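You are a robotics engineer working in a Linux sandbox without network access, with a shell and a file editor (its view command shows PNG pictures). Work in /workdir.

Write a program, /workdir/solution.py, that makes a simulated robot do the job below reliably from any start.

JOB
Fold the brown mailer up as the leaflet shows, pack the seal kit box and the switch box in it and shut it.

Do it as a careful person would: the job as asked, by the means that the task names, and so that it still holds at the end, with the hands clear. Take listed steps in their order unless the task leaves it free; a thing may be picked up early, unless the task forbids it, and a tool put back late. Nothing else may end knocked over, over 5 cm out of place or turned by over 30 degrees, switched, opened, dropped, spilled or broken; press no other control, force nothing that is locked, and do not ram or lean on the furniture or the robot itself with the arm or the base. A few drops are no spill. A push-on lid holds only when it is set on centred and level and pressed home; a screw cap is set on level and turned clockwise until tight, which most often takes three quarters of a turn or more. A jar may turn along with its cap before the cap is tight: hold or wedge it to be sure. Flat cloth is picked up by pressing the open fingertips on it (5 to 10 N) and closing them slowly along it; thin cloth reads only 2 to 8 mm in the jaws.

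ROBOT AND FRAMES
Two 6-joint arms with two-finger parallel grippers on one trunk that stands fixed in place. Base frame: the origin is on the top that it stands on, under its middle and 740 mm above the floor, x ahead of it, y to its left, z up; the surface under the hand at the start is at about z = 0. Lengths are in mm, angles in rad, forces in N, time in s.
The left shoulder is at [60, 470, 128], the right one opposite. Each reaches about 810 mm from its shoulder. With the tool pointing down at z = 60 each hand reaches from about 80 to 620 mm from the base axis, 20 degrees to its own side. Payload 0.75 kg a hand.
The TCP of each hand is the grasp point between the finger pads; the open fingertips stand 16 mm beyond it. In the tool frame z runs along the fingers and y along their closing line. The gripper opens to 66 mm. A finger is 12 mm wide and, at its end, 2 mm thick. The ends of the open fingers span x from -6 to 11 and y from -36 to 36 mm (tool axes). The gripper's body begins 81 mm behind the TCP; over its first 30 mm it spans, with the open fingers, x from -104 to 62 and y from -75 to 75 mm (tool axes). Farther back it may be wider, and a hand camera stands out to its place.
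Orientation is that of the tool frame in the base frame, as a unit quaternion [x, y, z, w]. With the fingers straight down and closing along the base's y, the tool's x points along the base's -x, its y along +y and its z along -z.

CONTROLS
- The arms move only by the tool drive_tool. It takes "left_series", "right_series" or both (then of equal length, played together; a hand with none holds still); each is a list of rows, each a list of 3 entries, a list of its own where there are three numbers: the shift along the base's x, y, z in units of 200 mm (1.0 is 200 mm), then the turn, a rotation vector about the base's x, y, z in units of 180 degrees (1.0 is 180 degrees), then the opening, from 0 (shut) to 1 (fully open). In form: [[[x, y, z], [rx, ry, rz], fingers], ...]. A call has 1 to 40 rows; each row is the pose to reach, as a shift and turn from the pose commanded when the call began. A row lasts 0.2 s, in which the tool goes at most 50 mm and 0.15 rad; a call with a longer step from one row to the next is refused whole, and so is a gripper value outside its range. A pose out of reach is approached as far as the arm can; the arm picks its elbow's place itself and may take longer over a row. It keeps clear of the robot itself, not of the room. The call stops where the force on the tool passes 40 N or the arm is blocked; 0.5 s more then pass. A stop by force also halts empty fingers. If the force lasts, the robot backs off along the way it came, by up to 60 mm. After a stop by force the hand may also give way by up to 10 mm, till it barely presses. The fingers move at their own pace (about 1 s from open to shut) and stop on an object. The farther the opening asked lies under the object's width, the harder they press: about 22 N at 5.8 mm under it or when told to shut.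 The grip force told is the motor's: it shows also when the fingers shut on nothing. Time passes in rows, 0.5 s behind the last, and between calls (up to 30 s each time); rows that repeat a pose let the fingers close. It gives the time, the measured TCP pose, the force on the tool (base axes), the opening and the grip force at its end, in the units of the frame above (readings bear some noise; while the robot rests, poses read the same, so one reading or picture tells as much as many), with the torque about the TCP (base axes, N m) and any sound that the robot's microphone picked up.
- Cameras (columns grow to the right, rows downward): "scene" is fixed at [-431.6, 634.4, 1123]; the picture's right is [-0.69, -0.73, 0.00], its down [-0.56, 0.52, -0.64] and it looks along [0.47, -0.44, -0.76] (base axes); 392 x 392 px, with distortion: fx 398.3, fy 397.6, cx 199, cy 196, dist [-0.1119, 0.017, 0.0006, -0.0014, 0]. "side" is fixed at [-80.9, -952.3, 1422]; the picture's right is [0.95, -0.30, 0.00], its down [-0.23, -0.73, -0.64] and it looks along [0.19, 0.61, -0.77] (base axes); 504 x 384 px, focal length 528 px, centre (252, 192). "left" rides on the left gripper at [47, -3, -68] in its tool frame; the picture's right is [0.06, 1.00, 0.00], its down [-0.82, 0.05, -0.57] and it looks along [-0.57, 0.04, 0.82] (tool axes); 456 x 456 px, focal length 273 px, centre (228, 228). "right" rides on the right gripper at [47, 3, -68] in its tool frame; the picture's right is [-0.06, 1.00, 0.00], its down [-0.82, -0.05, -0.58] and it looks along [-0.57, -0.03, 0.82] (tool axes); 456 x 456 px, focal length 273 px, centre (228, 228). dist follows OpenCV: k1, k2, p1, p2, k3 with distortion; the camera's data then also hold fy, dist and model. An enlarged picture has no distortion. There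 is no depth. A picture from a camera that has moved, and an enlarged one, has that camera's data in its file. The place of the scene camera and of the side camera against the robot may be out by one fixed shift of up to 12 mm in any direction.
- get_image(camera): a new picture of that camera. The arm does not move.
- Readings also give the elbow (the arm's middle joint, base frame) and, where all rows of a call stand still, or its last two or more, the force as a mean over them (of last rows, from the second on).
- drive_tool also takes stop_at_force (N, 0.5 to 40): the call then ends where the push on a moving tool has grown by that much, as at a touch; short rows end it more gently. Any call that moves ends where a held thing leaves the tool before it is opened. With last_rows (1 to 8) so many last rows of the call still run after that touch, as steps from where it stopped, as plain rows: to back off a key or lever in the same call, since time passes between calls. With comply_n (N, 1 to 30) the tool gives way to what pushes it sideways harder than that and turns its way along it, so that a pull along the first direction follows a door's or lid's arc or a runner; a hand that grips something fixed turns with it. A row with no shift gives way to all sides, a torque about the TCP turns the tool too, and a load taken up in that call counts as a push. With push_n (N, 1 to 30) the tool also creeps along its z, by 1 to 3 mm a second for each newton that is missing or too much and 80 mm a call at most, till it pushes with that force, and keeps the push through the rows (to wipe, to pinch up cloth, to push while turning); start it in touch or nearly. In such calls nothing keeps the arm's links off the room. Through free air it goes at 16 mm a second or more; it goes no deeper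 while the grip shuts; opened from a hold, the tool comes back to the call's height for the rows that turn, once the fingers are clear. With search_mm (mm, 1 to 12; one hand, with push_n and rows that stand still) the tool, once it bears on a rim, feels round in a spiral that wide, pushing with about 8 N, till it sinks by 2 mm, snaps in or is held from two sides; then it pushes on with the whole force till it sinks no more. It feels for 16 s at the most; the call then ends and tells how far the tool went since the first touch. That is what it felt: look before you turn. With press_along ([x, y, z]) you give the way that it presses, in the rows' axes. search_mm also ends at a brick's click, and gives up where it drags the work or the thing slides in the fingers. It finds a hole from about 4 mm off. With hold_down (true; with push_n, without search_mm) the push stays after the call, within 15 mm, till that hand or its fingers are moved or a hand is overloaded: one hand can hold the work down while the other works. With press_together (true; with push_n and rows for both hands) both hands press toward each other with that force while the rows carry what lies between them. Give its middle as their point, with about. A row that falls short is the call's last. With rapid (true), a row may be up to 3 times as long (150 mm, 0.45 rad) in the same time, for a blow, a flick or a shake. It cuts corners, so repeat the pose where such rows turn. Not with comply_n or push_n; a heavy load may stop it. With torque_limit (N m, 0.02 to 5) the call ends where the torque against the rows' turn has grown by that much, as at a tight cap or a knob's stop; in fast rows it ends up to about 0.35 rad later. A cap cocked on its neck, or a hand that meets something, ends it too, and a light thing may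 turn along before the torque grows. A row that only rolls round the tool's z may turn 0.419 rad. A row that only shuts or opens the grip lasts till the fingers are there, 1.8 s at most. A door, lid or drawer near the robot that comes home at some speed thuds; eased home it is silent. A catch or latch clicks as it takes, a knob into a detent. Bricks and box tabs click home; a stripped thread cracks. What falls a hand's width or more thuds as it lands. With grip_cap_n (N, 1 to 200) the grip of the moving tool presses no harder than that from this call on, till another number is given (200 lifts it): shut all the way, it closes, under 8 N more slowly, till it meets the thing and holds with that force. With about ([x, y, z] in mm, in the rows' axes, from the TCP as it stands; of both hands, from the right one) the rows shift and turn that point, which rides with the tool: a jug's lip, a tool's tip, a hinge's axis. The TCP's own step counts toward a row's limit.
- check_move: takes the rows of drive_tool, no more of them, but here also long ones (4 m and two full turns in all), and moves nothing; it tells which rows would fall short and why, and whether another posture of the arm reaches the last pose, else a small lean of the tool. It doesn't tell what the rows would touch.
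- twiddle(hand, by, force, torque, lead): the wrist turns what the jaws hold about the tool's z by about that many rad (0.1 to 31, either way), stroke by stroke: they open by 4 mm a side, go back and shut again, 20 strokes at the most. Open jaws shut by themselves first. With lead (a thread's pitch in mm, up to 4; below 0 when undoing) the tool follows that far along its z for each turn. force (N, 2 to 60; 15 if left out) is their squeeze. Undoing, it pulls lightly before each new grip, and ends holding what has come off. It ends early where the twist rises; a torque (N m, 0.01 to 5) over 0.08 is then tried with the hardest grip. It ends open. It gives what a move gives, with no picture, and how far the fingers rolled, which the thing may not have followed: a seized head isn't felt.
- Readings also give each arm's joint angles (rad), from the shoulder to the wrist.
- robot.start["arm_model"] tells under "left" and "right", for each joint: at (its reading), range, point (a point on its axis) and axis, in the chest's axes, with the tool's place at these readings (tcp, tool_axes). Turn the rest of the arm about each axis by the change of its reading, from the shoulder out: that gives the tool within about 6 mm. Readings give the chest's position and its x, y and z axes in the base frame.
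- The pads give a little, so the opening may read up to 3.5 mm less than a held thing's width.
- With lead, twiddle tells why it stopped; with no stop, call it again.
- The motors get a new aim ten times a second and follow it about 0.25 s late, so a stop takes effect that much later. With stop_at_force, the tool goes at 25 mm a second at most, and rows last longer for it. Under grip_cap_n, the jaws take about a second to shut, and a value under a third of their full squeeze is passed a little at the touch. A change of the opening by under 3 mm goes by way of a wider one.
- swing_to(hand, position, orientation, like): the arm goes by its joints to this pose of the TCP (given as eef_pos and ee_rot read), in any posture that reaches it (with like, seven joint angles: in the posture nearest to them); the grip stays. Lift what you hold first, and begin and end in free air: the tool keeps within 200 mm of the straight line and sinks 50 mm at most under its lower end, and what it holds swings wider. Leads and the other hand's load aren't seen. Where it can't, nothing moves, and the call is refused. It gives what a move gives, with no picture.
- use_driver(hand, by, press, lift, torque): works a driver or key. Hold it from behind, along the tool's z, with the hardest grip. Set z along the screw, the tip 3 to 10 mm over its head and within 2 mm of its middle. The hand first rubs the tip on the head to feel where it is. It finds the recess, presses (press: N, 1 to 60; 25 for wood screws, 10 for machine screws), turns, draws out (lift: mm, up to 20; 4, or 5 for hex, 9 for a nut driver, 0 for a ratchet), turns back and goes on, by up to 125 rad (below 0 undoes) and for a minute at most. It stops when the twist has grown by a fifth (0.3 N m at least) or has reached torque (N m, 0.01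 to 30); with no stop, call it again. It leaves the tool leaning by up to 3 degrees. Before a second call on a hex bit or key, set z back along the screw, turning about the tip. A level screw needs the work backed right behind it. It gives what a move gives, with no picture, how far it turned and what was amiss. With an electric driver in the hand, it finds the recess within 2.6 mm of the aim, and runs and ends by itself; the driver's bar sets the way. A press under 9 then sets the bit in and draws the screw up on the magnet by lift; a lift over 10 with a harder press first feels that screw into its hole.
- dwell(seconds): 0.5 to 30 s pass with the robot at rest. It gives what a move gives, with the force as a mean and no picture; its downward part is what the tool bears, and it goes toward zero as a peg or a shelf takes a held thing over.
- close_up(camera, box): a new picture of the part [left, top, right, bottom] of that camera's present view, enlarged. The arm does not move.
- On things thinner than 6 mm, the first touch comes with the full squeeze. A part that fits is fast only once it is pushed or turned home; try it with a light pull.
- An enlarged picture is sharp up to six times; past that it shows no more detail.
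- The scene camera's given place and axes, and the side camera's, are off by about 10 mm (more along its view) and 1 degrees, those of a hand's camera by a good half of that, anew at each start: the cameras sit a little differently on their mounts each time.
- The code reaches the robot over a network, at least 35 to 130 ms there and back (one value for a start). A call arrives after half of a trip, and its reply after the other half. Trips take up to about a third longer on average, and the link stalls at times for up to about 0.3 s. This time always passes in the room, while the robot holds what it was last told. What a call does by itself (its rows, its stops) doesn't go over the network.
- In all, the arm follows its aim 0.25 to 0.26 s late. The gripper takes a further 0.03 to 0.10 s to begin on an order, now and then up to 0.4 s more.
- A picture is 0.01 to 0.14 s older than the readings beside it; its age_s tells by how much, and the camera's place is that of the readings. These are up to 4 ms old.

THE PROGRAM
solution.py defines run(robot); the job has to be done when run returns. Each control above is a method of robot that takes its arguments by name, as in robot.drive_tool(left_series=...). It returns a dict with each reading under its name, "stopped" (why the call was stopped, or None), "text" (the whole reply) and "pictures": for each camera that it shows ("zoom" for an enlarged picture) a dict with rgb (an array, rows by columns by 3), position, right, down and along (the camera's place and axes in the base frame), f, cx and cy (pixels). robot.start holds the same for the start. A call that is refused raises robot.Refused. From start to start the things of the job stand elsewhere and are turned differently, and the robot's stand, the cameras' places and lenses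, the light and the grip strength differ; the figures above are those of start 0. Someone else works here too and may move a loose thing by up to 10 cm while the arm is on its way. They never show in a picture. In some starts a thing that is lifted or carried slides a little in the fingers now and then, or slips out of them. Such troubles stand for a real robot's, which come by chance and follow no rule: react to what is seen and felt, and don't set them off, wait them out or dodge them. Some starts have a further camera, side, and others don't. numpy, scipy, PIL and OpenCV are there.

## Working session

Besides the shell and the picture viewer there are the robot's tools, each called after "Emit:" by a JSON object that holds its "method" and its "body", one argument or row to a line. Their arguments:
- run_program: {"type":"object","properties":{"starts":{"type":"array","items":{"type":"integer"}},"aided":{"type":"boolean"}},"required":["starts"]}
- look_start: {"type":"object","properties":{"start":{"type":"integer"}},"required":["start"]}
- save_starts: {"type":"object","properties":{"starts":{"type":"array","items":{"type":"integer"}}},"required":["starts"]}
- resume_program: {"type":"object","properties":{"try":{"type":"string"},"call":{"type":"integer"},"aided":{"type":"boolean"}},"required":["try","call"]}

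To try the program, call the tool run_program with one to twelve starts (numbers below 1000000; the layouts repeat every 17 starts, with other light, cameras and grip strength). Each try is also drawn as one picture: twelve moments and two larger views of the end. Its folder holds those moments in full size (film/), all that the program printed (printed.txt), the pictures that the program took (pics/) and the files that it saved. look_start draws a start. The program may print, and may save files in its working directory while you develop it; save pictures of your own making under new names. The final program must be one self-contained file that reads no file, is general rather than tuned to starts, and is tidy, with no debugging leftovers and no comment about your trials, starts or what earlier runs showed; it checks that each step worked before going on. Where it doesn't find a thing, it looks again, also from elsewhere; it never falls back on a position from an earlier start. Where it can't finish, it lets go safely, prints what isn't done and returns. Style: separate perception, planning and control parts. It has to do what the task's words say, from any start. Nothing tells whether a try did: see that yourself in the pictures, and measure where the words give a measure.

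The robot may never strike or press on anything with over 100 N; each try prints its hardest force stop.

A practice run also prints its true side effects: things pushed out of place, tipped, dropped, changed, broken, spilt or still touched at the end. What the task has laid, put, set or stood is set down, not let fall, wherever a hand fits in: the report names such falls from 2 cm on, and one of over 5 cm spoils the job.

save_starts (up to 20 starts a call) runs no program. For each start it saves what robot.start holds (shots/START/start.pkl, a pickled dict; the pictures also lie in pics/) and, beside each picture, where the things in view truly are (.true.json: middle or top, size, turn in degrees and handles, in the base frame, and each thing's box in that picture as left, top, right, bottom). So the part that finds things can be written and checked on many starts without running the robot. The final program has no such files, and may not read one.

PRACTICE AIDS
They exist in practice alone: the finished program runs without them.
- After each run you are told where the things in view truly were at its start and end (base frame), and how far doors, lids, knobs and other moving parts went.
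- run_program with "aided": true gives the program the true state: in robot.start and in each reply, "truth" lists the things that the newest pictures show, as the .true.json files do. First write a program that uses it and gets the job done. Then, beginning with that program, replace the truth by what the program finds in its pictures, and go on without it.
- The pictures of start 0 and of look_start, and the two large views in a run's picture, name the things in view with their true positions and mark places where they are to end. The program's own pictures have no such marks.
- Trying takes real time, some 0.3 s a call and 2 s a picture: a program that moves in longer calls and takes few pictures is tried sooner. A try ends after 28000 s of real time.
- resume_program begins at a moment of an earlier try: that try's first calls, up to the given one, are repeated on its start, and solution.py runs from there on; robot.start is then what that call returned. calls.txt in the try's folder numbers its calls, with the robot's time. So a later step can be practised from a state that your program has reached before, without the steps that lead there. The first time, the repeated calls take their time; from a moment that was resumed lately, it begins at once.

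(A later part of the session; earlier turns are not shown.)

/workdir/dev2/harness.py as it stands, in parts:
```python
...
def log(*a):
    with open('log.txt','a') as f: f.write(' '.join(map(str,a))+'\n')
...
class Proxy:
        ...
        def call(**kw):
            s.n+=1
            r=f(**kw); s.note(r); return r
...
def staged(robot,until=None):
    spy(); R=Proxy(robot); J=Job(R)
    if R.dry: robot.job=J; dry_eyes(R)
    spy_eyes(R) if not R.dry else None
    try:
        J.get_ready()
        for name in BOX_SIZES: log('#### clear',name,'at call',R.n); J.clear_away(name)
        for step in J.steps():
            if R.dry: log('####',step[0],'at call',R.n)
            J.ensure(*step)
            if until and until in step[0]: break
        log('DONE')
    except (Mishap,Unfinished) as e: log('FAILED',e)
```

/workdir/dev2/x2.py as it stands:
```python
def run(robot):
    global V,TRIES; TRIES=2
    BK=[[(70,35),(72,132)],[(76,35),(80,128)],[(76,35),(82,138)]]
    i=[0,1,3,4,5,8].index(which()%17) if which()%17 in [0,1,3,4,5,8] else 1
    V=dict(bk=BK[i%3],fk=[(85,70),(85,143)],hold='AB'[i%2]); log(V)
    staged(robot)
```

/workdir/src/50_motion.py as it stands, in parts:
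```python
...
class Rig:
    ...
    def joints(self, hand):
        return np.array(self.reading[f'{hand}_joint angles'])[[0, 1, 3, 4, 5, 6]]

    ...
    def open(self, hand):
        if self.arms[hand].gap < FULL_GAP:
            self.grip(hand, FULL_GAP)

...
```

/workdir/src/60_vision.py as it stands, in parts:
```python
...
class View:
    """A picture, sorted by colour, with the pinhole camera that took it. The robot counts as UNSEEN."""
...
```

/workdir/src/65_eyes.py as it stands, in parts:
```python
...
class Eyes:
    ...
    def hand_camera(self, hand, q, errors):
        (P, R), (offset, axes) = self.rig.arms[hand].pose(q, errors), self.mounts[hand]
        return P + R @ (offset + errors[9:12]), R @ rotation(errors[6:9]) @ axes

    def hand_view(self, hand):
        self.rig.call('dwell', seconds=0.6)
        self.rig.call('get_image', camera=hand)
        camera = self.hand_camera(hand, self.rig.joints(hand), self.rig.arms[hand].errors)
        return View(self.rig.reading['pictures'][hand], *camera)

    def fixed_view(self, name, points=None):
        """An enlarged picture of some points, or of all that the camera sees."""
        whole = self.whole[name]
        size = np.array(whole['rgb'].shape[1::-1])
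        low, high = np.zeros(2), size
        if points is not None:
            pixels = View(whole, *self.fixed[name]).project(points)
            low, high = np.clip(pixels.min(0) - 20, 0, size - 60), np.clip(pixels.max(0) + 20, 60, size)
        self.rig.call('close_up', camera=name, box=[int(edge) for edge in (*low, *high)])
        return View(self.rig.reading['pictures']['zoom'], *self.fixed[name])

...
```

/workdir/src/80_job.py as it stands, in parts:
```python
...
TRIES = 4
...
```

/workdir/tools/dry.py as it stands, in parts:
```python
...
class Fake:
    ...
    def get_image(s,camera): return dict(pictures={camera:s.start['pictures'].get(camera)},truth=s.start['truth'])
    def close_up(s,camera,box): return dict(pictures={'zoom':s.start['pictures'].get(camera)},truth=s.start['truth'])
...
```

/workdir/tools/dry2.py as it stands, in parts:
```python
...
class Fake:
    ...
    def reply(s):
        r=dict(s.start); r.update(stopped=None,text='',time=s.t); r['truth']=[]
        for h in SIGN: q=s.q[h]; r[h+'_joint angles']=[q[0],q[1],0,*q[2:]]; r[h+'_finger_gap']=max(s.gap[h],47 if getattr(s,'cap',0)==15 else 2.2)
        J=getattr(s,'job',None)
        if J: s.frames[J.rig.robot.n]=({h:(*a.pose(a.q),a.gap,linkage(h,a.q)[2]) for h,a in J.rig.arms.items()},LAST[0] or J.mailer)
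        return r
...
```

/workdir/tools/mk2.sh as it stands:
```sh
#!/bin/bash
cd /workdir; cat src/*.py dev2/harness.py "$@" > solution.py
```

```bash
cd /workdir; python - <<'E'
import re
p='src/65_eyes.py'; s=open(p).read()
s=s.replace("""        self.rig.call('get_image', camera=hand)
        camera = self.hand_camera(hand, self.rig.joints(hand), self.rig.arms[hand].errors)
        return View(self.rig.reading['pictures'][hand], *camera)""","""        picture = self.rig.robot.get_image(camera=hand)['pictures'][hand]
        return View(picture, *self.hand_camera(hand, self.rig.joints(hand), self.rig.arms[hand].errors))""")
s=s.replace("""        self.rig.call('close_up', camera=name, box=[int(edge) for edge in (*low, *high)])
        return View(self.rig.reading['pictures']['zoom'], *self.fixed[name])""","""        reply = self.rig.robot.close_up(camera=name, box=[int(edge) for edge in (*low, *high)])
        return View(reply['pictures']['zoom'], *self.fixed[name])""")
open(p,'w').write(s)
p='dev2/harness.py'; s=open(p).read()
s=s.replace("""    except (Mishap,Unfinished) as e: log('FAILED',e)""","""    except (Mishap,Unfinished) as e: log('FAILED',e)
    except Exception:
        import traceback; log('CRASH',traceback.format_exc())""")
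open(p,'w').write(s)
E
cat > dev2/x3.py <<'E'
def run(robot):
    global V,TRIES; TRIES=2
    V=dict(bk=[(76,35),(80,128)],fk=[(85,70),(85,143)],hold='A'); log(V)
    staged(robot,until='raising the back')
E
tools/mk2.sh dev2/x3.py; cat tools/mk2.sh; cat tools/dry2.py | head -60
```

```text
#!/bin/bash
cd /workdir; cat src/*.py dev2/harness.py "$@" > solution.py
# offline kinematic dry run: python tools/dry2.py START [call numbers to draw]
import sys; exec(open('/workdir/tools/layouts.py').read().split("if __name__")[0]); _truth=truth; _mont=mont
exec(open('/workdir/solution.py').read())
S=int(sys.argv[1]); os.environ['DRY']=str(S); os.makedirs('/tmp/dry',exist_ok=True); os.chdir('/tmp/dry'); open('log.txt','w').close()
class Fake:
    class Refused(Exception): pass
    def __init__(s):
        s.start=pickle.load(open(f'/workdir/shots/{S}/start.pkl','rb')); s.start['truth']=[dict(t) for t in _truth(S).values()]; s.start['dry']=True
        s.q={h:np.array(s.start[h+'_joint angles'])[[0,1,3,4,5,6]] for h in SIGN}; s.gap={h:66. for h in SIGN}; s.t=0; s.frames={}
    def reply(s):
        r=dict(s.start); r.update(stopped=None,text='',time=s.t); r['truth']=[]
        for h in SIGN: q=s.q[h]; r[h+'_joint angles']=[q[0],q[1],0,*q[2:]]; r[h+'_finger_gap']=max(s.gap[h],47 if getattr(s,'cap',0)==15 else 2.2)
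        J=getattr(s,'job',None)
        if J: s.frames[J.rig.robot.n]=({h:(*a.pose(a.q),a.gap,linkage(h,a.q)[2]) for h,a in J.rig.arms.items()},LAST[0] or J.mailer)
        return r
    def solve(s,h,P,R,ref):
        c=[q for q in (solve_joints(h,P,R,f) for f in (0,1)) if q is not None]
        if not c: log('  UNREACHABLE',h,P); return ref
        q=min(c,key=lambda q:np.abs(q-ref).sum())
        if min((q-JOINT_LOW).min(),(JOINT_HIGH-q).min())<0: log('  LIMIT',h,q)
        return q
    def swing_to(s,hand,position,orientation,like): s.t+=2; s.q[hand]=s.solve(hand,np.array(position),Rotation.from_quat(orientation).as_matrix(),np.array(like)[[0,1,3,4,5,6]]); return s.reply()
    def drive_tool(s,**kw):
        s.cap=kw.get('grip_cap_n',getattr(s,'cap',0))
        for h in SIGN:
            if h+'_series' not in kw: continue
            P,R=linkage(h,s.q[h])[:2]; s.t+=.6+.2*len(kw[h+'_series'])
            for d,r,g in kw[h+'_series']:
                q=s.solve(h,P+200*np.array(d),rotation(np.pi*np.array(r))@R,s.q[h])
                if np.abs(q-s.q[h]).max()>.6: log('  JUMP',h,s.q[h],q)
                s.q[h]=q; s.gap[h]=66*g
        return s.reply()
    def dwell(s,seconds): s.t+=seconds; return s.reply()
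LAST=[None]; _f=Rig.follow
def _follow(s,hand,ways,*a,**k): LAST[0]=ways[-1].mailer or LAST[0]; _f(s,hand,ways,*a,**k)
Rig.follow=_follow
def draw(fr,tag):
    H,m=fr; c=m.at(0,0,0); ims=[]
    for ax in ([[0,-1,0],[-1,0,0]],[[1,0,0],[0,0,-1]],[[0,-1,0],[0,0,-1]]):
        ax=np.array(ax,float); im=np.full((260 if ax[1,2] else 330,420,3),255,np.uint8); o=np.array([210,245 if ax[1,2] else 170])
        px=lambda P:np.round(((np.array(P)-c)@m.axes)@ax.T*.7+o).astype(np.int32)
        for n,t in PANELS.items(): cv2.polylines(im,[px([m.point(n,*p) for p in t.outline])],True,(0,110,200),1,cv2.LINE_AA)
        for h,(P,R,gap,pts) in H.items():
            col=(200,0,0) if h=='left' else (0,140,0)
            for V in HAND_PARTS+[finger_corners(gap,1),finger_corners(gap,-1)]: cv2.polylines(im,[cv2.convexHull(px(P+V@R.T))],True,col,1,cv2.LINE_AA)
            cv2.polylines(im,[px([pts[0],pts[2],pts[3]])],False,col,2)
        ims.append(im)
    im=np.vstack(ims); cv2.putText(im,tag,(5,20),0,.6,(0,0,0),2); return im
R_=Fake()
try: run(R_)
finally: sys.stdout.write(''.join(l[:170].rstrip()+'\n' for l in open('log.txt') if not l[0].isdigit() or 'MISHAP' in l)[:7000]+'time %d\n'%R_.t)
if len(sys.argv)>2: cv2.imwrite('/workdir/view/a.png',_mont([draw(R_.frames[int(i)],i) for i in sys.argv[2].split(',')],4))
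```

Emit:
{"method": "run_program", "body": {
  "starts": [4],
  "aided": true
}}

```text
start 4: the program ran to its end; ended at 287 s after 202 calls; force stops 0; side effects: none; picture: runs/031_start4/film.png
truly, at the start (base frame, mm): brown mailer middle [162.0, 155.0, 2.0], turned -86.0 degrees; seal kit box middle [463.0, -213.0, 10.0], turned 146.0 degrees; brown mailer inside top [166.0, 155.0, 3.0], turned -86.0 degrees; switch box middle [209.0, -170.0, 11.0], turned -57.0 degrees; brown mailer lid middle [351.0, 169.0, 2.0], turned to -0.0 degrees (shut 90.0, open 0.0); brown mailer tuck flap middle [441.0, 176.0, 2.0], turned to -0.0 degrees (shut 90.0, open 0.0); brown mailer right lid wing middle [360.0, 57.0, 2.0], turned to 0.0 degrees (shut 90.0, open 0.0); mailer leaflet middle [592.0, 127.0, 133.0], turned -91.0 degrees; brown mailer left lid wing middle [343.0, 281.0, 2.0], turned to 0.0 degrees (shut 90.0, open 0.0); brown mailer back wall middle [257.0, 162.0, 2.0], turned to -0.0 degrees (shut 90.0, open 0.0); brown mailer right back ear middle [265.0, 40.0, 2.0], turned to 0.0 degrees (shut 90.0, open 0.0); brown mailer left back ear middle [247.0, 284.0, 2.0], turned to 0.0 degrees (shut 90.0, open 0.0); brown mailer right inner wall middle [177.0, -51.0, 2.0], turned to 0.0 degrees (shut 90.0, open 0.0); brown mailer right wall top middle [175.0, -15.0, 2.0], turned to 0.0 degrees (shut 90.0, open 0.0); brown mailer right outer wall middle [172.0, 23.0, 2.0], turned to 0.0 degrees (shut 90.0, open 0.0); brown mailer left outer wall middle [152.0, 287.0, 2.0], turned to 0.0 degrees (shut 90.0, open 0.0)
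truly, at the end (base frame, mm): brown mailer middle [271.0, -3.0, 2.0], turned -96.0 degrees; seal kit box middle [463.0, -213.0, 10.0], turned 146.0 degrees; brown mailer inside top [275.0, -3.0, 3.0], turned -96.0 degrees; switch box middle [321.0, -346.0, 11.0], turned 0.0 degrees; brown mailer right lid wing middle [335.0, -123.0, 129.0], turned to 0.3 degrees (shut 90.0, open 0.0); brown mailer tuck flap middle [359.0, -12.0, 218.0], turned to 0.0 degrees (shut 90.0, open 0.0); brown mailer left lid wing middle [360.0, 101.0, 129.0], turned to 0.3 degrees (shut 90.0, open 0.0); brown mailer lid middle [348.0, -11.0, 129.0], turned to -0.0 degrees (shut 90.0, open 0.0); brown mailer right back ear middle [323.0, -132.0, 34.0], turned to -1.2 degrees (shut 90.0, open 0.0); brown mailer left back ear middle [348.0, 112.0, 34.0], turned to 3.4 degrees (shut 90.0, open 0.0); brown mailer right wall top middle [253.0, -171.0, 2.0], turned to -0.0 degrees (shut 90.0, open 0.0); brown mailer right inner wall middle [249.0, -208.0, 2.0], turned to -0.1 degrees (shut 90.0, open 0.0); brown mailer right outer wall middle [257.0, -134.0, 2.0], turned to 0.1 degrees (shut 90.0, open 0.0); brown mailer left front ear middle [191.0, 130.0, 3.0], turned to 1.3 degrees (shut 90.0, open 0.0); brown mailer left wall top middle [290.0, 166.0, 2.0], turned to 0.6 degrees (shut 90.0, open 0.0); brown mailer left inner wall middle [294.0, 203.0, 3.0], turned to 0.4 degrees (shut 90.0, open 0.0)
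truly, parts that move: brown mailer lid turns from 90 (shut) to 0 (open) degrees: -0 at the start, -0.1 to 0.1 on the way, -0 at the end; brown mailer tuck flap turns from 90 (shut) to 0 (open) degrees: -0 at the start, -0 to -0 on the way, 0 at the end; brown mailer right lid wing turns from 90 (shut) to 0 (open) degrees: 0 at the start, 0 to 0.3 on the way, 0.3 at the end; brown mailer left lid wing turns from 90 (shut) to 0 (open) degrees: 0 at the start, 0 to 0.3 on the way, 0.3 at the end; brown mailer back wall turns from 90 (shut) to 0 (open) degrees: -0 at the start, -0 to 142.7 on the way, 83.1 at the end; brown mailer right back ear turns from 90 (shut) to 0 (open) degrees: 0 at the start, -14.1 to 0.6 on the way, -1.2 at the end; brown mailer left back ear turns from 90 (shut) to 0 (open) degrees: 0 at the start, -14.5 to 54.7 on the way, 3.4 at the end; brown mailer right inner wall turns from 90 (shut) to 0 (open) degrees: 0 at the start, -0.1 to 0 on the way, -0.1 at the end
```

```bash
cd /workdir; grep -v '^[0-9]' runs/031_start4/log.txt | cut -c1-330; tail -30 runs/031_start4/log.txt | cut -c1-200
```

```text
{'bk': [(76, 35), (80, 128)], 'fk': [(85, 70), (85, 143)], 'hold': 'A'}
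  calibrated M(164,157,5)  | d(1.6,2.3,0.8)  ['scene', 'side'] 6s [array([-1.1, -0. ,  0.1,  1.1,  0.7, -1. ]), array([-0.5, -0.4, -0. ,  4.2, -2.6,  0.9])]
  box seal kit box (469,-208,148) d(6.0,4.5,1.5)
  box switch box (217,-166,124) d(8.0,4.0,1.5)
#### clear seal kit box at call 133
#### clear switch box at call 133
  plan ('right', 0)  31 {} 0.0s
  box switch box (216,-166,124) d(7.0,4.0,0.5)
  box switch box (328,-342,0) d(7.0,4.0,0.0)
#### raising the back wall at call 146
  plan ('left', 40, 1) flip -0 {'shoulder': 2, 'left wing': 6, 'table': 11} 0.3s
#### lifting the left back ear at call 146
  plan ('left', -1)  26 {} 0.0s
  look M(164,147,4) li=2 lbe=26 li=-2 | d(2.0,2.7,0.7)  share 0.88 0.5s
  plan ('left', 40, 1) flip 1 {'shoulder': 3, 'left wing': 6, 'table': 11} 0.2s
  look M(275,1,-6) ba=83 lbe=3 | d(3.9,4.0,0.7)  share 0.85 1.5s
DONE
169 207s dr l e1/0 F[ 2 -3 0] g65.9/0 M(162,145,4) 
170 209s sw l e1/0 F[ 1 -1 -3] g65.9/0 M(162,145,4) 
171 210s dw M(162,145,4) 
173 212s sw r e1/0 F[-2 -5 -3] g66.3/0 M(162,145,4) 
174 213s dw M(162,145,4) 
  look M(164,147,4) li=2 lbe=26 li=-2 | d(2.0,2.7,0.7)  share 0.88 0.5s
  plan ('left', 40, 1) flip 1 {'shoulder': 3, 'left wing': 6, 'table': 11} 0.2s
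178 216s sw l e2/1 F[-4 -1 -4] g65.9/0 M(162,145,4) 
179 219s sw l e3/1 F[ 5 -1 0] g65.9/0 M(162,145,4) 
180 222s sw l e2/0 F[5 1 2] g65.9/0 M(162,145,4) 
181 223s sw l e1/0 F[0 0 1] g65.9/0 M(162,145,4) 
182 225s dr l e1/0 F[ 2 -1 1] g65.9/0 M(162,145,4) 
183 227s dr l e2/1 F[1 0 9] g2.4/27 M(162,139,3) lbe=43
184 230s dr l e1/1 F[ 4 -1 -1] g2.4/28 M(163,140,4) ba=50 lbe=17
185 235s dr l e2/1 F[-4 2 0] g2.0/28 M(277,-6,-2) ba=47 fr=4 lbe=19 tilt6 z11
186 239s dr l e9/12 F[1 0 2] g1.7/27 M(275,-9,-2) ba=134 fr=1 lbe=-12
187 241s dr l e4/2 F[1 0 5] g2.6/28 M(275,-9,-2) ba=140 rbe=-6
188 266s dw M(275,-8,-2) ba=143 lbe=-14 rbe=-14 tilt2 z4
189 270s dr l e2/0 F[-4 2 0] g2.0/28 M(272,-3,-7) ba=90 lbe=6 tilt3 z9
190 272s dr l e1/0 F[1 1 1] g20.0/0 M(272,-3,-7) ba=83 lbe=3 lo=0
191 274s dr l e1/0 F[ 4 -2 -2] g20.0/0 M(271,-3,-6) 
192 276s dr l e2/0 F[0 0 0] g65.6/0 M(271,-3,-6) 
193 278s sw l e1/0 F[ 0 -1 -1] g65.6/0 M(271,-3,-6) rbe=-1
194 280s sw l e1/0 F[ 1 1 -2] g65.6/0 M(271,-3,-6) 
195 282s sw l e1/0 F[ 0 0 -2] g65.6/0 M(271,-3,-6) 
196 284s dw M(271,-3,-6) 
198 285s sw r e1/0 F[2 4 3] g66.3/0 M(271,-3,-6) 
199 286s dw M(271,-3,-6) 
  look M(275,1,-6) ba=83 lbe=3 | d(3.9,4.0,0.7)  share 0.85 1.5s
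DONE
```

View /workdir/runs/031_start4/film.png

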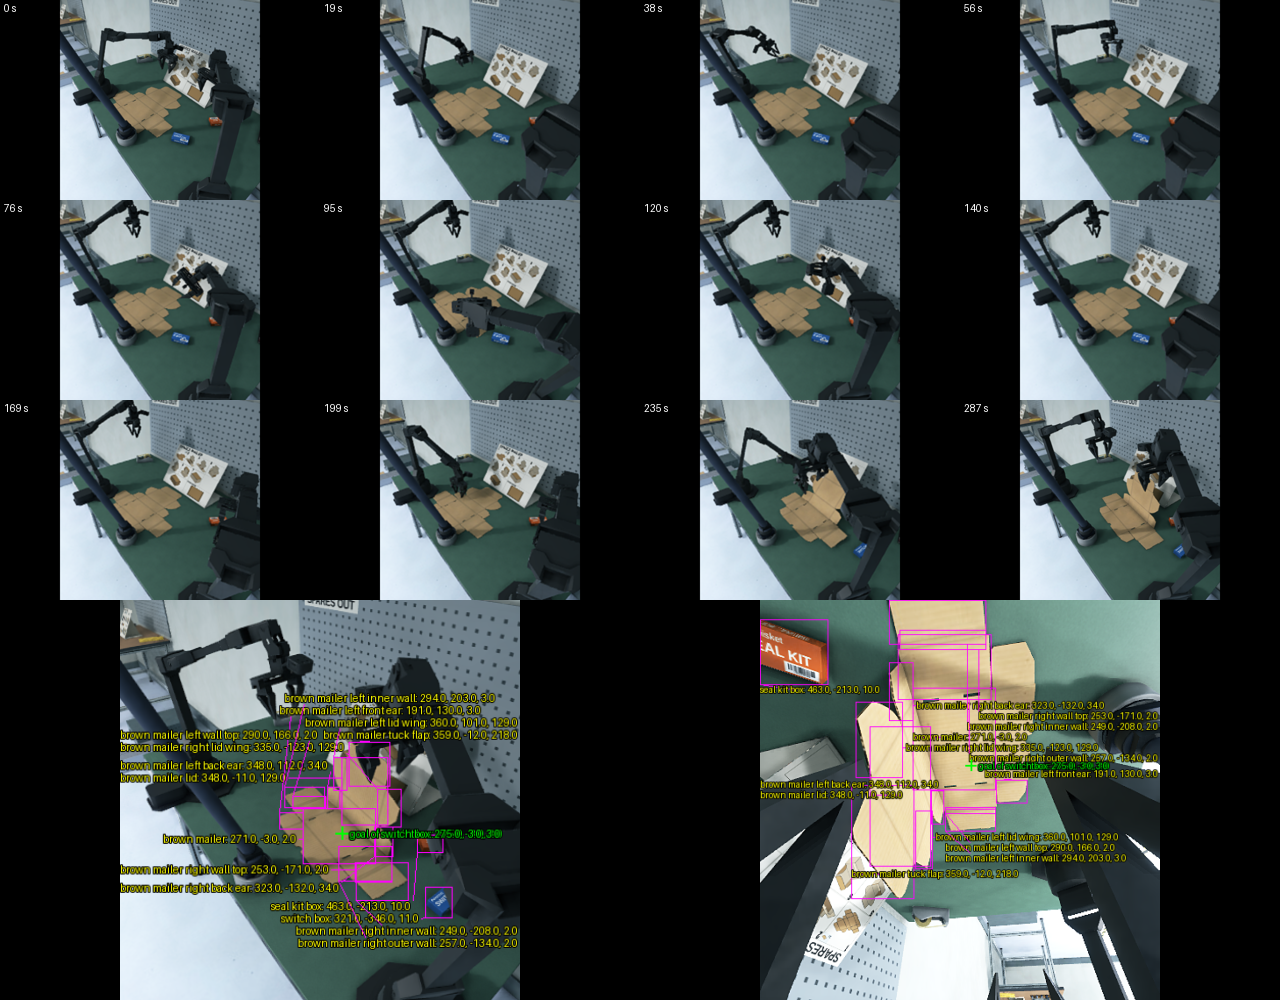

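```bash
cd /workdir; tools/mk2.sh dev2/x2.py
```

```text
(no output)
```

Emit:
{"method": "run_program", "body": {
  "starts": [0,1,3,4,5,8],
  "aided": true
}}

```text
start 0: the program ran to its end; ended at 253 s after 247 calls; force stops 0; side effects: none; picture: runs/032_start0/film.png
truly, at the start (base frame, mm): brown mailer middle [143.0, 189.0, 2.0], turned -117.0 degrees; seal kit box middle [547.0, -54.0, 10.0], turned -113.0 degrees; brown mailer inside top [146.0, 187.0, 3.0], turned -117.0 degrees; switch box middle [108.0, -165.0, 11.0], turned 169.0 degrees; brown mailer right lid wing middle [260.0, 1.0, 2.0], turned to 0.0 degrees (shut 90.0, open 0.0); brown mailer tuck flap middle [391.0, 60.0, 2.0], turned to -0.0 degrees (shut 90.0, open 0.0); brown mailer lid middle [311.0, 101.0, 2.0], turned to -0.0 degrees (shut 90.0, open 0.0); brown mailer right back ear middle [170.0, 37.0, 2.0], turned to 0.0 degrees (shut 90.0, open 0.0); mailer leaflet middle [557.0, 275.0, 133.0], turned -80.0 degrees; brown mailer back wall middle [228.0, 145.0, 2.0], turned to -0.0 degrees (shut 90.0, open 0.0); brown mailer left lid wing middle [363.0, 201.0, 2.0], turned to 0.0 degrees (shut 90.0, open 0.0); brown mailer left inner wall middle [238.0, 372.0, 2.0], turned to 0.0 degrees (shut 90.0, open 0.0); brown mailer left back ear middle [283.0, 254.0, 2.0], turned to 0.0 degrees (shut 90.0, open 0.0); brown mailer left wall top middle [221.0, 340.0, 2.0], turned to 0.0 degrees (shut 90.0, open 0.0); brown mailer left outer wall middle [204.0, 306.0, 2.0], turned to 0.0 degrees (shut 90.0, open 0.0); brown mailer right outer wall middle [82.0, 71.0, 2.0], turned to 0.0 degrees (shut 90.0, open 0.0)
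truly, at the end (base frame, mm): brown mailer middle [143.0, 189.0, 2.0], turned -117.0 degrees; seal kit box middle [547.0, -54.0, 10.0], turned -113.0 degrees; brown mailer inside top [146.0, 187.0, 3.0], turned -117.0 degrees; switch box middle [108.0, -165.0, 11.0], turned 169.0 degrees; brown mailer left inner wall middle [238.0, 372.0, 2.0], turned to 0.0 degrees (shut 90.0, open 0.0); mailer leaflet middle [557.0, 275.0, 133.0], turned -80.0 degrees; brown mailer left wall top middle [221.0, 340.0, 2.0], turned to 0.0 degrees (shut 90.0, open 0.0); stapler arm middle [581.0, -425.0, 41.0], turned to -0.0 degrees (shut 0.0, open 9.0); brown mailer left outer wall middle [204.0, 306.0, 2.0], turned to 0.0 degrees (shut 90.0, open 0.0); brown mailer left back ear middle [283.0, 254.0, 2.0], turned to 0.0 degrees (shut 90.0, open 0.0); brown mailer left lid wing middle [363.0, 201.0, 2.0], turned to 0.0 degrees (shut 90.0, open 0.0); brown mailer left front ear middle [116.0, 341.0, 2.0], turned to -0.0 degrees (shut 90.0, open 0.0); stapler middle [580.0, -425.0, 16.0], turned 20.0 degrees
truly, parts that move: brown mailer right lid wing turns from 90 (shut) to 0 (open) degrees: 0 at the start, 0 to 0 on the way, 0 at the end; brown mailer tuck flap turns from 90 (shut) to 0 (open) degrees: -0 at the start, -0 to -0 on the way, -0 at the end; brown mailer lid turns from 90 (shut) to 0 (open) degrees: -0 at the start, -0 to -0 on the way, -0 at the end; brown mailer right back ear turns from 90 (shut) to 0 (open) degrees: 0 at the start, 0 to 0 on the way, 0 at the end; brown mailer back wall turns from 90 (shut) to 0 (open) degrees: -0 at the start, -0 to -0 on the way, -0 at the end; brown mailer left lid wing turns from 90 (shut) to 0 (open) degrees: 0 at the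 start, 0 to 0 on the way, 0 at the end; brown mailer left inner wall turns from 90 (shut) to 0 (open) degrees: 0 at the start, 0 to 0 on the way, 0 at the end; brown mailer left back ear turns from 90 (shut) to 0 (open) degrees: 0 at the start, 0 to 0 on the way, 0 at the end

start 1: the program ran to its end; ended at 308 s after 327 calls; force stops 0; side effects: none; picture: runs/032_start1/film.png
truly, at the start (base frame, mm): brown mailer middle [82.0, 182.0, 2.0], turned -101.0 degrees; seal kit box middle [326.0, -86.0, 10.0], turned -62.0 degrees; brown mailer inside top [86.0, 181.0, 3.0], turned -101.0 degrees; switch box middle [188.0, -144.0, 11.0], turned 117.0 degrees; brown mailer right lid wing middle [246.0, 35.0, 2.0], turned to 0.0 degrees (shut 90.0, open 0.0); brown mailer tuck flap middle [356.0, 128.0, 2.0], turned to -0.0 degrees (shut 90.0, open 0.0); brown mailer lid middle [268.0, 145.0, 2.0], turned to -0.0 degrees (shut 90.0, open 0.0); mailer leaflet middle [551.0, 142.0, 133.0], turned -89.0 degrees; brown mailer right back ear middle [150.0, 43.0, 2.0], turned to 0.0 degrees (shut 90.0, open 0.0); brown mailer left lid wing middle [290.0, 255.0, 2.0], turned to 0.0 degrees (shut 90.0, open 0.0); brown mailer left back ear middle [198.0, 284.0, 2.0], turned to 0.0 degrees (shut 90.0, open 0.0); brown mailer back wall middle [176.0, 163.0, 2.0], turned to -0.0 degrees (shut 90.0, open 0.0); brown mailer left inner wall middle [122.0, 385.0, 2.0], turned to 0.0 degrees (shut 90.0, open 0.0); brown mailer left wall top middle [115.0, 348.0, 2.0], turned to 0.0 degrees (shut 90.0, open 0.0); brown mailer right outer wall middle [56.0, 52.0, 2.0], turned to 0.0 degrees (shut 90.0, open 0.0); brown mailer right wall top middle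 [49.0, 15.0, 2.0], turned to 0.0 degrees (shut 90.0, open 0.0)
truly, at the end (base frame, mm): brown mailer middle [82.0, 182.0, 2.0], turned -101.0 degrees; seal kit box middle [326.0, -86.0, 10.0], turned -62.0 degrees; brown mailer inside top [86.0, 181.0, 3.0], turned -101.0 degrees; switch box middle [188.0, -144.0, 11.0], turned 117.0 degrees; stapler arm middle [581.0, -425.0, 41.0], turned to -0.0 degrees (shut 0.0, open 9.0); brown mailer left inner wall middle [122.0, 385.0, 2.0], turned to 0.0 degrees (shut 90.0, open 0.0); brown mailer left lid wing middle [290.0, 255.0, 2.0], turned to 0.0 degrees (shut 90.0, open 0.0); stapler middle [580.0, -425.0, 16.0], turned 20.0 degrees
truly, parts that move: brown mailer right lid wing turns from 90 (shut) to 0 (open) degrees: 0 at the start, 0 to 0 on the way, 0 at the end; brown mailer tuck flap turns from 90 (shut) to 0 (open) degrees: -0 at the start, -0 to -0 on the way, -0 at the end; brown mailer lid turns from 90 (shut) to 0 (open) degrees: -0 at the start, -0 to -0 on the way, -0 at the end; brown mailer right back ear turns from 90 (shut) to 0 (open) degrees: 0 at the start, 0 to 0 on the way, 0 at the end; brown mailer left lid wing turns from 90 (shut) to 0 (open) degrees: 0 at the start, 0 to 0 on the way, 0 at the end; brown mailer left back ear turns from 90 (shut) to 0 (open) degrees: 0 at the start, 0 to 0 on the way, 0 at the end; brown mailer back wall turns from 90 (shut) to 0 (open) degrees: -0 at the start, -0 to -0 on the way, -0 at the end; brown mailer left inner wall turns from 90 (shut) to 0 (open) degrees: 0 at the start, 0 to 0 on the way, 0 at the end

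start 3: the program ran to its end; ended at 179 s after 160 calls; force stops 0; side effects: none; picture: runs/032_start3/film.png
truly, at the start (base frame, mm): brown mailer middle [125.0, 156.0, 2.0], turned -105.0 degrees; seal kit box middle [416.0, -326.0, 10.0], turned 2.0 degrees; brown mailer inside top [129.0, 155.0, 3.0], turned -105.0 degrees; switch box middle [240.0, -191.0, 11.0], turned -142.0 degrees; brown mailer lid middle [308.0, 109.0, 2.0], turned to -0.0 degrees (shut 90.0, open 0.0); brown mailer left lid wing middle [337.0, 218.0, 2.0], turned to 0.0 degrees (shut 90.0, open 0.0); brown mailer right lid wing middle [281.0, 0.0, 2.0], turned to 0.0 degrees (shut 90.0, open 0.0); brown mailer tuck flap middle [396.0, 86.0, 2.0], turned to -0.0 degrees (shut 90.0, open 0.0); brown mailer back wall middle [218.0, 132.0, 2.0], turned to -0.0 degrees (shut 90.0, open 0.0); brown mailer left back ear middle [247.0, 251.0, 2.0], turned to 0.0 degrees (shut 90.0, open 0.0); mailer leaflet middle [551.0, 41.0, 133.0], turned -90.0 degrees; brown mailer right back ear middle [185.0, 14.0, 2.0], turned to 0.0 degrees (shut 90.0, open 0.0); brown mailer left outer wall middle [158.0, 285.0, 2.0], turned to 0.0 degrees (shut 90.0, open 0.0); brown mailer right inner wall middle [73.0, -44.0, 2.0], turned to 0.0 degrees (shut 90.0, open 0.0); brown mailer left wall top middle [168.0, 321.0, 2.0], turned to 0.0 degrees (shut 90.0, open 0.0); brown mailer right wall top middle [82.0, -8.0, 2.0], turned to 0.0 degrees (shut 90.0, open 0.0)
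truly, at the end (base frame, mm): brown mailer middle [125.0, 156.0, 2.0], turned -105.0 degrees; seal kit box middle [416.0, -326.0, 10.0], turned 2.0 degrees; brown mailer inside top [129.0, 155.0, 3.0], turned -105.0 degrees; switch box middle [356.0, -438.0, 11.0], turned -179.0 degrees; stapler arm middle [581.0, -425.0, 41.0], turned to -0.0 degrees (shut 0.0, open 9.0); stapler middle [580.0, -425.0, 16.0], turned 20.0 degrees; brown mailer left inner wall middle [177.0, 356.0, 2.0], turned to 0.0 degrees (shut 90.0, open 0.0); brown mailer left wall top middle [168.0, 321.0, 2.0], turned to 0.0 degrees (shut 90.0, open 0.0); brown mailer left back ear middle [247.0, 251.0, 2.0], turned to 0.0 degrees (shut 90.0, open 0.0); brown mailer left lid wing middle [337.0, 218.0, 2.0], turned to 0.0 degrees (shut 90.0, open 0.0); brown mailer left outer wall middle [158.0, 285.0, 2.0], turned to 0.0 degrees (shut 90.0, open 0.0)
truly, parts that move: brown mailer lid turns from 90 (shut) to 0 (open) degrees: -0 at the start, -0 to -0 on the way, -0 at the end; brown mailer left lid wing turns from 90 (shut) to 0 (open) degrees: 0 at the start, 0 to 0 on the way, 0 at the end; brown mailer right lid wing turns from 90 (shut) to 0 (open) degrees: 0 at the start, 0 to 0 on the way, 0 at the end; brown mailer tuck flap turns from 90 (shut) to 0 (open) degrees: -0 at the start, -0 to -0 on the way, -0 at the end; brown mailer back wall turns from 90 (shut) to 0 (open) degrees: -0 at the start, -0 to -0 on the way, -0 at the end; brown mailer left back ear turns from 90 (shut) to 0 (open) degrees: 0 at the start, 0 to 0 on the way, 0 at the end; brown mailer right back ear turns from 90 (shut) to 0 (open) degrees: 0 at the start, 0 to 0 on the way, 0 at the end; brown mailer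 left outer wall turns from 90 (shut) to 0 (open) degrees: 0 at the start, 0 to 0 on the way, 0 at the end

start 4: the program ran to its end; ended at 833 s after 463 calls; force stops 2, the hardest at 40 N; side effects: none; picture: runs/032_start4/film.png
truly, at the start (base frame, mm): brown mailer middle [162.0, 155.0, 2.0], turned -86.0 degrees; seal kit box middle [463.0, -213.0, 10.0], turned 146.0 degrees; brown mailer inside top [166.0, 155.0, 3.0], turned -86.0 degrees; switch box middle [209.0, -170.0, 11.0], turned -57.0 degrees; brown mailer lid middle [351.0, 169.0, 2.0], turned to -0.0 degrees (shut 90.0, open 0.0); brown mailer tuck flap middle [441.0, 176.0, 2.0], turned to -0.0 degrees (shut 90.0, open 0.0); brown mailer right lid wing middle [360.0, 57.0, 2.0], turned to 0.0 degrees (shut 90.0, open 0.0); mailer leaflet middle [592.0, 127.0, 133.0], turned -91.0 degrees; brown mailer left lid wing middle [343.0, 281.0, 2.0], turned to 0.0 degrees (shut 90.0, open 0.0); brown mailer back wall middle [257.0, 162.0, 2.0], turned to -0.0 degrees (shut 90.0, open 0.0); brown mailer right back ear middle [265.0, 40.0, 2.0], turned to 0.0 degrees (shut 90.0, open 0.0); brown mailer left back ear middle [247.0, 284.0, 2.0], turned to 0.0 degrees (shut 90.0, open 0.0); brown mailer right inner wall middle [177.0, -51.0, 2.0], turned to 0.0 degrees (shut 90.0, open 0.0); brown mailer right wall top middle [175.0, -15.0, 2.0], turned to 0.0 degrees (shut 90.0, open 0.0); brown mailer right outer wall middle [172.0, 23.0, 2.0], turned to 0.0 degrees (shut 90.0, open 0.0); brown mailer left outer wall middle [152.0, 287.0, 2.0], turned to 0.0 degrees (shut 90.0, open 0.0)
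truly, at the end (base frame, mm): brown mailer middle [283.0, 4.0, 2.0], turned -97.0 degrees; seal kit box middle [463.0, -213.0, 10.0], turned 146.0 degrees; brown mailer inside top [287.0, 3.0, 3.0], turned -97.0 degrees; switch box middle [321.0, -346.0, 11.0], turned -1.0 degrees; brown mailer right lid wing middle [353.0, -119.0, 128.0], turned to 0.2 degrees (shut 90.0, open 0.0); brown mailer tuck flap middle [385.0, -9.0, 216.0], turned to -0.0 degrees (shut 90.0, open 0.0); brown mailer left lid wing middle [382.0, 104.0, 128.0], turned to 0.1 degrees (shut 90.0, open 0.0); brown mailer lid middle [368.0, -7.0, 127.0], turned to -0.0 degrees (shut 90.0, open 0.0); brown mailer left front ear middle [257.0, 107.0, 38.0], turned to 81.0 degrees (shut 90.0, open 0.0); brown mailer right back ear middle [311.0, -101.0, 39.0], turned to 78.7 degrees (shut 90.0, open 0.0); brown mailer right front ear middle [232.0, -89.0, 38.0], turned to 81.6 degrees (shut 90.0, open 0.0); brown mailer left back ear middle [337.0, 98.0, 39.0], turned to 78.2 degrees (shut 90.0, open 0.0); brown mailer right wall top middle [261.0, -165.0, 2.0], turned to -0.2 degrees (shut 90.0, open 0.0); brown mailer right inner wall middle [256.0, -201.0, 2.0], turned to 0.1 degrees (shut 90.0, open 0.0); brown mailer left wall top middle [305.0, 172.0, 2.0], turned to -0.1 degrees (shut 90.0, open 0.0); brown mailer right outer wall middle [266.0, -128.0, 2.0], turned to 0.1 degrees (shut 90.0, open 0.0)
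truly, parts that move: brown mailer lid turns from 90 (shut) to 0 (open) degrees: -0 at the start, -0 to 0.1 on the way, -0 at the end; brown mailer tuck flap turns from 90 (shut) to 0 (open) degrees: -0 at the start, -0 to -0 on the way, -0 at the end; brown mailer right lid wing turns from 90 (shut) to 0 (open) degrees: 0 at the start, 0 to 0.3 on the way, 0.2 at the end; brown mailer left lid wing turns from 90 (shut) to 0 (open) degrees: 0 at the start, 0 to 0.2 on the way, 0.1 at the end; brown mailer back wall turns from 90 (shut) to 0 (open) degrees: -0 at the start, -0 to 142.8 on the way, 79.2 at the end; brown mailer right back ear turns from 90 (shut) to 0 (open) degrees: 0 at the start, -14.2 to 132.1 on the way, 78.7 at the end; brown mailer left back ear turns from 90 (shut) to 0 (open) degrees: 0 at the start, -14.4 to 131.9 on the way, 78.2 at the end; brown mailer right inner wall turns from 90 (shut) to 0 (open) degrees: 0 at the start, -0.1 to 0.7 on the way, 0.1 at the end

start 5: the program ran to its end; ended at 342 s after 331 calls; force stops 0; side effects: none; picture: runs/032_start5/film.png
truly, at the start (base frame, mm): brown mailer middle [125.0, 182.0, 2.0], turned -101.0 degrees; seal kit box middle [406.0, -217.0, 10.0], turned -101.0 degrees; brown mailer inside top [129.0, 181.0, 3.0], turned -101.0 degrees; switch box middle [340.0, -40.0, 11.0], turned -179.0 degrees; brown mailer right lid wing middle [291.0, 35.0, 2.0], turned to 0.0 degrees (shut 90.0, open 0.0); brown mailer right back ear middle [195.0, 43.0, 2.0], turned to 0.0 degrees (shut 90.0, open 0.0); brown mailer tuck flap middle [400.0, 129.0, 2.0], turned to -0.0 degrees (shut 90.0, open 0.0); brown mailer lid middle [311.0, 146.0, 2.0], turned to -0.0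 degrees (shut 90.0, open 0.0); brown mailer left lid wing middle [333.0, 256.0, 2.0], turned to 0.0 degrees (shut 90.0, open 0.0); brown mailer back wall middle [219.0, 164.0, 2.0], turned to -0.0 degrees (shut 90.0, open 0.0); brown mailer left back ear middle [241.0, 284.0, 2.0], turned to 0.0 degrees (shut 90.0, open 0.0); brown mailer right inner wall middle [86.0, -21.0, 2.0], turned to 0.0 degrees (shut 90.0, open 0.0); mailer leaflet middle [555.0, 252.0, 133.0], turned -84.0 degrees; brown mailer right wall top middle [93.0, 15.0, 2.0], turned to 0.0 degrees (shut 90.0, open 0.0); brown mailer right outer wall middle [100.0, 51.0, 2.0], turned to 0.0 degrees (shut 90.0, open 0.0); brown mailer left outer wall middle [150.0, 312.0, 2.0], turned to 0.0 degrees (shut 90.0, open 0.0)
truly, at the end (base frame, mm): brown mailer middle [125.0, 182.0, 2.0], turned -101.0 degrees; seal kit box middle [406.0, -217.0, 10.0], turned -101.0 degrees; brown mailer inside top [129.0, 181.0, 3.0], turned -101.0 degrees; switch box middle [340.0, -40.0, 11.0], turned -179.0 degrees; stapler arm middle [581.0, -425.0, 41.0], turned to -0.0 degrees (shut 0.0, open 9.0); brown mailer left inner wall middle [164.0, 384.0, 2.0], turned to 0.0 degrees (shut 90.0, open 0.0); brown mailer left wall top middle [157.0, 348.0, 2.0], turned to 0.0 degrees (shut 90.0, open 0.0); mailer leaflet middle [555.0, 252.0, 133.0], turned -84.0 degrees; brown mailer left back ear middle [241.0, 284.0, 2.0], turned to 0.0 degrees (shut 90.0, open 0.0); brown mailer left lid wing middle [333.0, 256.0, 2.0], turned to 0.0 degrees (shut 90.0, open 0.0); stapler middle [580.0, -425.0, 16.0], turned 20.0 degrees
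truly, parts that move: brown mailer right lid wing turns from 90 (shut) to 0 (open) degrees: 0 at the start, 0 to 0 on the way, 0 at the end; brown mailer right back ear turns from 90 (shut) to 0 (open) degrees: 0 at the start, 0 to 0 on the way, 0 at the end; brown mailer tuck flap turns from 90 (shut) to 0 (open) degrees: -0 at the start, -0 to -0 on the way, -0 at the end; brown mailer lid turns from 90 (shut) to 0 (open) degrees: -0 at the start, -0 to -0 on the way, -0 at the end; brown mailer left lid wing turns from 90 (shut) to 0 (open) degrees: 0 at the start, 0 to 0 on the way, 0 at the end; brown mailer back wall turns from 90 (shut) to 0 (open) degrees: -0 at the start, -0 to -0 on the way, -0 at the end; brown mailer left back ear turns from 90 (shut) to 0 (open) degrees: 0 at the start, 0 to 0 on the way, 0 at the end; brown mailer right inner wall turns from 90 (shut) to 0 (open) degrees: 0 at the start, 0 to 0 on the way, 0 at the end

start 8: the program ran to its end; ended at 359 s after 341 calls; force stops 0; side effects: none; picture: runs/032_start8/film.png
truly, at the start (base frame, mm): brown mailer middle [133.0, 65.0, 2.0], turned -83.0 degrees; seal kit box middle [520.0, -277.0, 10.0], turned 65.0 degrees; brown mailer inside top [137.0, 65.0, 3.0], turned -83.0 degrees; switch box middle [172.0, -226.0, 11.0], turned 140.0 degrees; brown mailer lid middle [321.0, 88.0, 2.0], turned to 0.0 degrees (shut 90.0, open 0.0); brown mailer tuck flap middle [410.0, 99.0, 2.0], turned to -0.0 degrees (shut 90.0, open 0.0); brown mailer right lid wing middle [335.0, -24.0, 2.0], turned to 0.0 degrees (shut 90.0, open 0.0); mailer leaflet middle [556.0, 91.0, 133.0], turned -102.0 degrees; brown mailer back wall middle [228.0, 76.0, 2.0],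 turned to -0.0 degrees (shut 90.0, open 0.0); brown mailer left lid wing middle [308.0, 199.0, 2.0], turned to 0.0 degrees (shut 90.0, open 0.0); brown mailer right back ear middle [241.0, -46.0, 2.0], turned to 0.0 degrees (shut 90.0, open 0.0); brown mailer left back ear middle [211.0, 198.0, 2.0], turned to 0.0 degrees (shut 90.0, open 0.0); stapler arm middle [581.0, -475.0, 41.0], turned to -0.0 degrees (shut 0.0, open 9.0); brown mailer right outer wall middle [149.0, -67.0, 2.0], turned to 0.0 degrees (shut 90.0, open 0.0); brown mailer right wall top middle [153.0, -104.0, 2.0], turned to 0.0 degrees (shut 90.0, open 0.0); brown mailer left outer wall middle [117.0, 196.0, 2.0], turned to 0.0 degrees (shut 90.0, open 0.0)
truly, at the end (base frame, mm): brown mailer middle [133.0, 65.0, 2.0], turned -83.0 degrees; seal kit box middle [520.0, -277.0, 10.0], turned 65.0 degrees; brown mailer inside top [137.0, 65.0, 3.0], turned -83.0 degrees; switch box middle [172.0, -226.0, 11.0], turned 140.0 degrees; stapler arm middle [581.0, -475.0, 41.0], turned to -0.0 degrees (shut 0.0, open 9.0); stapler middle [580.0, -475.0, 16.0], turned 20.0 degrees; tape dispenser middle [580.0, 675.0, 36.0], turned -25.0 degrees
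truly, parts that move: brown mailer lid turns from 90 (shut) to 0 (open) degrees: 0 at the start, 0 to 0 on the way, 0 at the end; brown mailer tuck flap turns from 90 (shut) to 0 (open) degrees: -0 at the start, -0 to -0 on the way, -0 at the end; brown mailer right lid wing turns from 90 (shut) to 0 (open) degrees: 0 at the start, 0 to 0 on the way, 0 at the end; brown mailer back wall turns from 90 (shut) to 0 (open) degrees: -0 at the start, -0 to -0 on the way, -0 at the end; brown mailer left lid wing turns from 90 (shut) to 0 (open) degrees: 0 at the start, 0 to 0 on the way, 0 at the end; brown mailer right back ear turns from 90 (shut) to 0 (open) degrees: 0 at the start, 0 to 0 on the way, 0 at the end; brown mailer left back ear turns from 90 (shut) to 0 (open) degrees: 0 at the start, 0 to 0 on the way, 0 at the end; stapler arm turns from 0 (shut) to 9 (open) degrees: -0 at the start, -0 to -0 on the way, -0 at the end
```

```bash
cd /workdir; for s in 0 1 3 5 8; do echo == $s; grep -v '^[0-9]' runs/032_start$s/log.txt | cut -c1-230; done
```

```text
== 0
{'bk': [(70, 35), (72, 132)], 'fk': [(85, 70), (85, 143)], 'hold': 'A'}
  calibrated M(147,189,-27)  | d(3.9,-0.3,-0.0)  ['scene', 'side'] 7s [array([-0.3,  0. , -0.3,  1.2, -0.9, -1.2]), array([-0.6, -0.4,  0.4,  1.7, -1.3, -1. ])]
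getting ready: the right hand has no room to look
  calibrated M(146,189,-27)  | d(3.2,0.2,0.0)  ['scene', 'side'] 6s [array([-0.3, -0.1, -0.2,  1.3, -0.8, -1.2]), array([-0.5, -0.4,  0.3,  1.8, -1.3, -1. ])]
getting ready: the right hand has no room to look
FAILED finding the mailer and the boxes
== 1
{'bk': [(76, 35), (80, 128)], 'fk': [(85, 70), (85, 143)], 'hold': 'B'}
  calibrated M(82,182,-12)  | d(-0.1,-0.0,-0.6)  ['scene', 'side'] 6s [array([ 0.6,  0.1, -0.1,  0.3, -1. ,  1.4]), array([-0.1, -0.1,  0.4, -1. ,  1.1,  0.8])]
  box seal kit box None [326.0, -86.0, 10.0]
  box seal kit box None [326.0, -86.0, 10.0]
getting ready: the seal kit box is not to be seen
  calibrated M(82,181,-12)  | d(0.0,-0.8,-0.7)  ['scene', 'side'] 6s [array([ 0.5,  0.3, -0.4,  0.3, -0.8,  1.4]), array([-0.2, -0.2,  0.4, -1. ,  1.2,  0.6])]
  box seal kit box None [326.0, -86.0, 10.0]
  box seal kit box None [326.0, -86.0, 10.0]
getting ready: the seal kit box is not to be seen
FAILED finding the mailer and the boxes
== 3
{'bk': [(76, 35), (82, 138)], 'fk': [(85, 70), (85, 143)], 'hold': 'A'}
  calibrated M(127,157,-15)  | d(1.9,0.2,-0.9)  ['scene', 'side'] 7s [array([ 0.8,  0.2,  0. , -0.2, -2.5,  3.2]), array([-1.9, -0.3,  0.4,  3.7,  2.3, -1. ])]
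  box seal kit box (410,-330,2) d(-6.0,-4.5,-0.5)
  box switch box (237,-192,38) d(-3.0,-1.0,-0.5)
#### clear seal kit box at call 134
#### clear switch box at call 134
  plan ('right', 180)  31 {} 0.0s
  box switch box (237,-192,38) d(-3.0,-0.5,-0.5)
clearing the table: the switch box is not in the fingers
  box switch box (180,-241,38) d(-4.0,-1.0,-1.0)
  plan ('right', 180)  28 {} 0.0s
  box switch box (180,-240,38) d(-3.5,0.0,-1.0)
  box switch box (350,-440,0) d(-6.5,-2.5,-0.5)
FAILED making room for the mailer
== 5
{'bk': [(76, 35), (80, 128)], 'fk': [(85, 70), (85, 143)], 'hold': 'A'}
  calibrated M(130,181,-11)  | d(4.8,-0.6,-0.3)  ['scene', 'side'] 7s [array([ 0.5, -0.5, -0.1, -0. , -1.8, -1.5]), array([-0.6,  0.2, -0.5,  0.6,  0.8, -0.3])]
  box seal kit box None [406.0, -217.0, 10.0]
  box seal kit box None [406.0, -217.0, 10.0]
getting ready: the seal kit box is not to be seen
  calibrated M(130,180,-11)  | d(4.9,-1.2,-0.3)  ['scene', 'side'] 5s [array([ 0.5, -0.4, -0.1, -0. , -1.8, -1.5]), array([-0.7, -0. , -0.4,  0.6,  0.9, -0.4])]
  box seal kit box None [406.0, -217.0, 10.0]
  box seal kit box None [406.0, -217.0, 10.0]
getting ready: the seal kit box is not to be seen
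FAILED finding the mailer and the boxes
== 8
{'bk': [(76, 35), (82, 138)], 'fk': [(85, 70), (85, 143)], 'hold': 'B'}
  calibrated M(134,66,7)  | d(0.6,1.2,0.1)  ['scene', 'side'] 7s [array([ 0.3, -0.3, -0.3, -1.5,  0.4, -0.1]), array([-0.4,  0.2,  0.2,  1.9, -1.1, -4.7])]
  box seal kit box None [520.0, -277.0, 10.0]
  box seal kit box None [520.0, -277.0, 10.0]
getting ready: the seal kit box is not to be seen
  calibrated M(134,67,7)  | d(0.7,1.8,0.1)  ['scene', 'side'] 6s [array([ 0.3, -0.3, -0.1, -1.5,  0.4, -0.2]), array([-0.4,  0.1,  0.2,  1.9, -1. , -4.7])]
  box seal kit box None [520.0, -277.0, 10.0]
  box seal kit box None [520.0, -277.0, 10.0]
getting ready: the seal kit box is not to be seen
FAILED finding the mailer and the boxes
```

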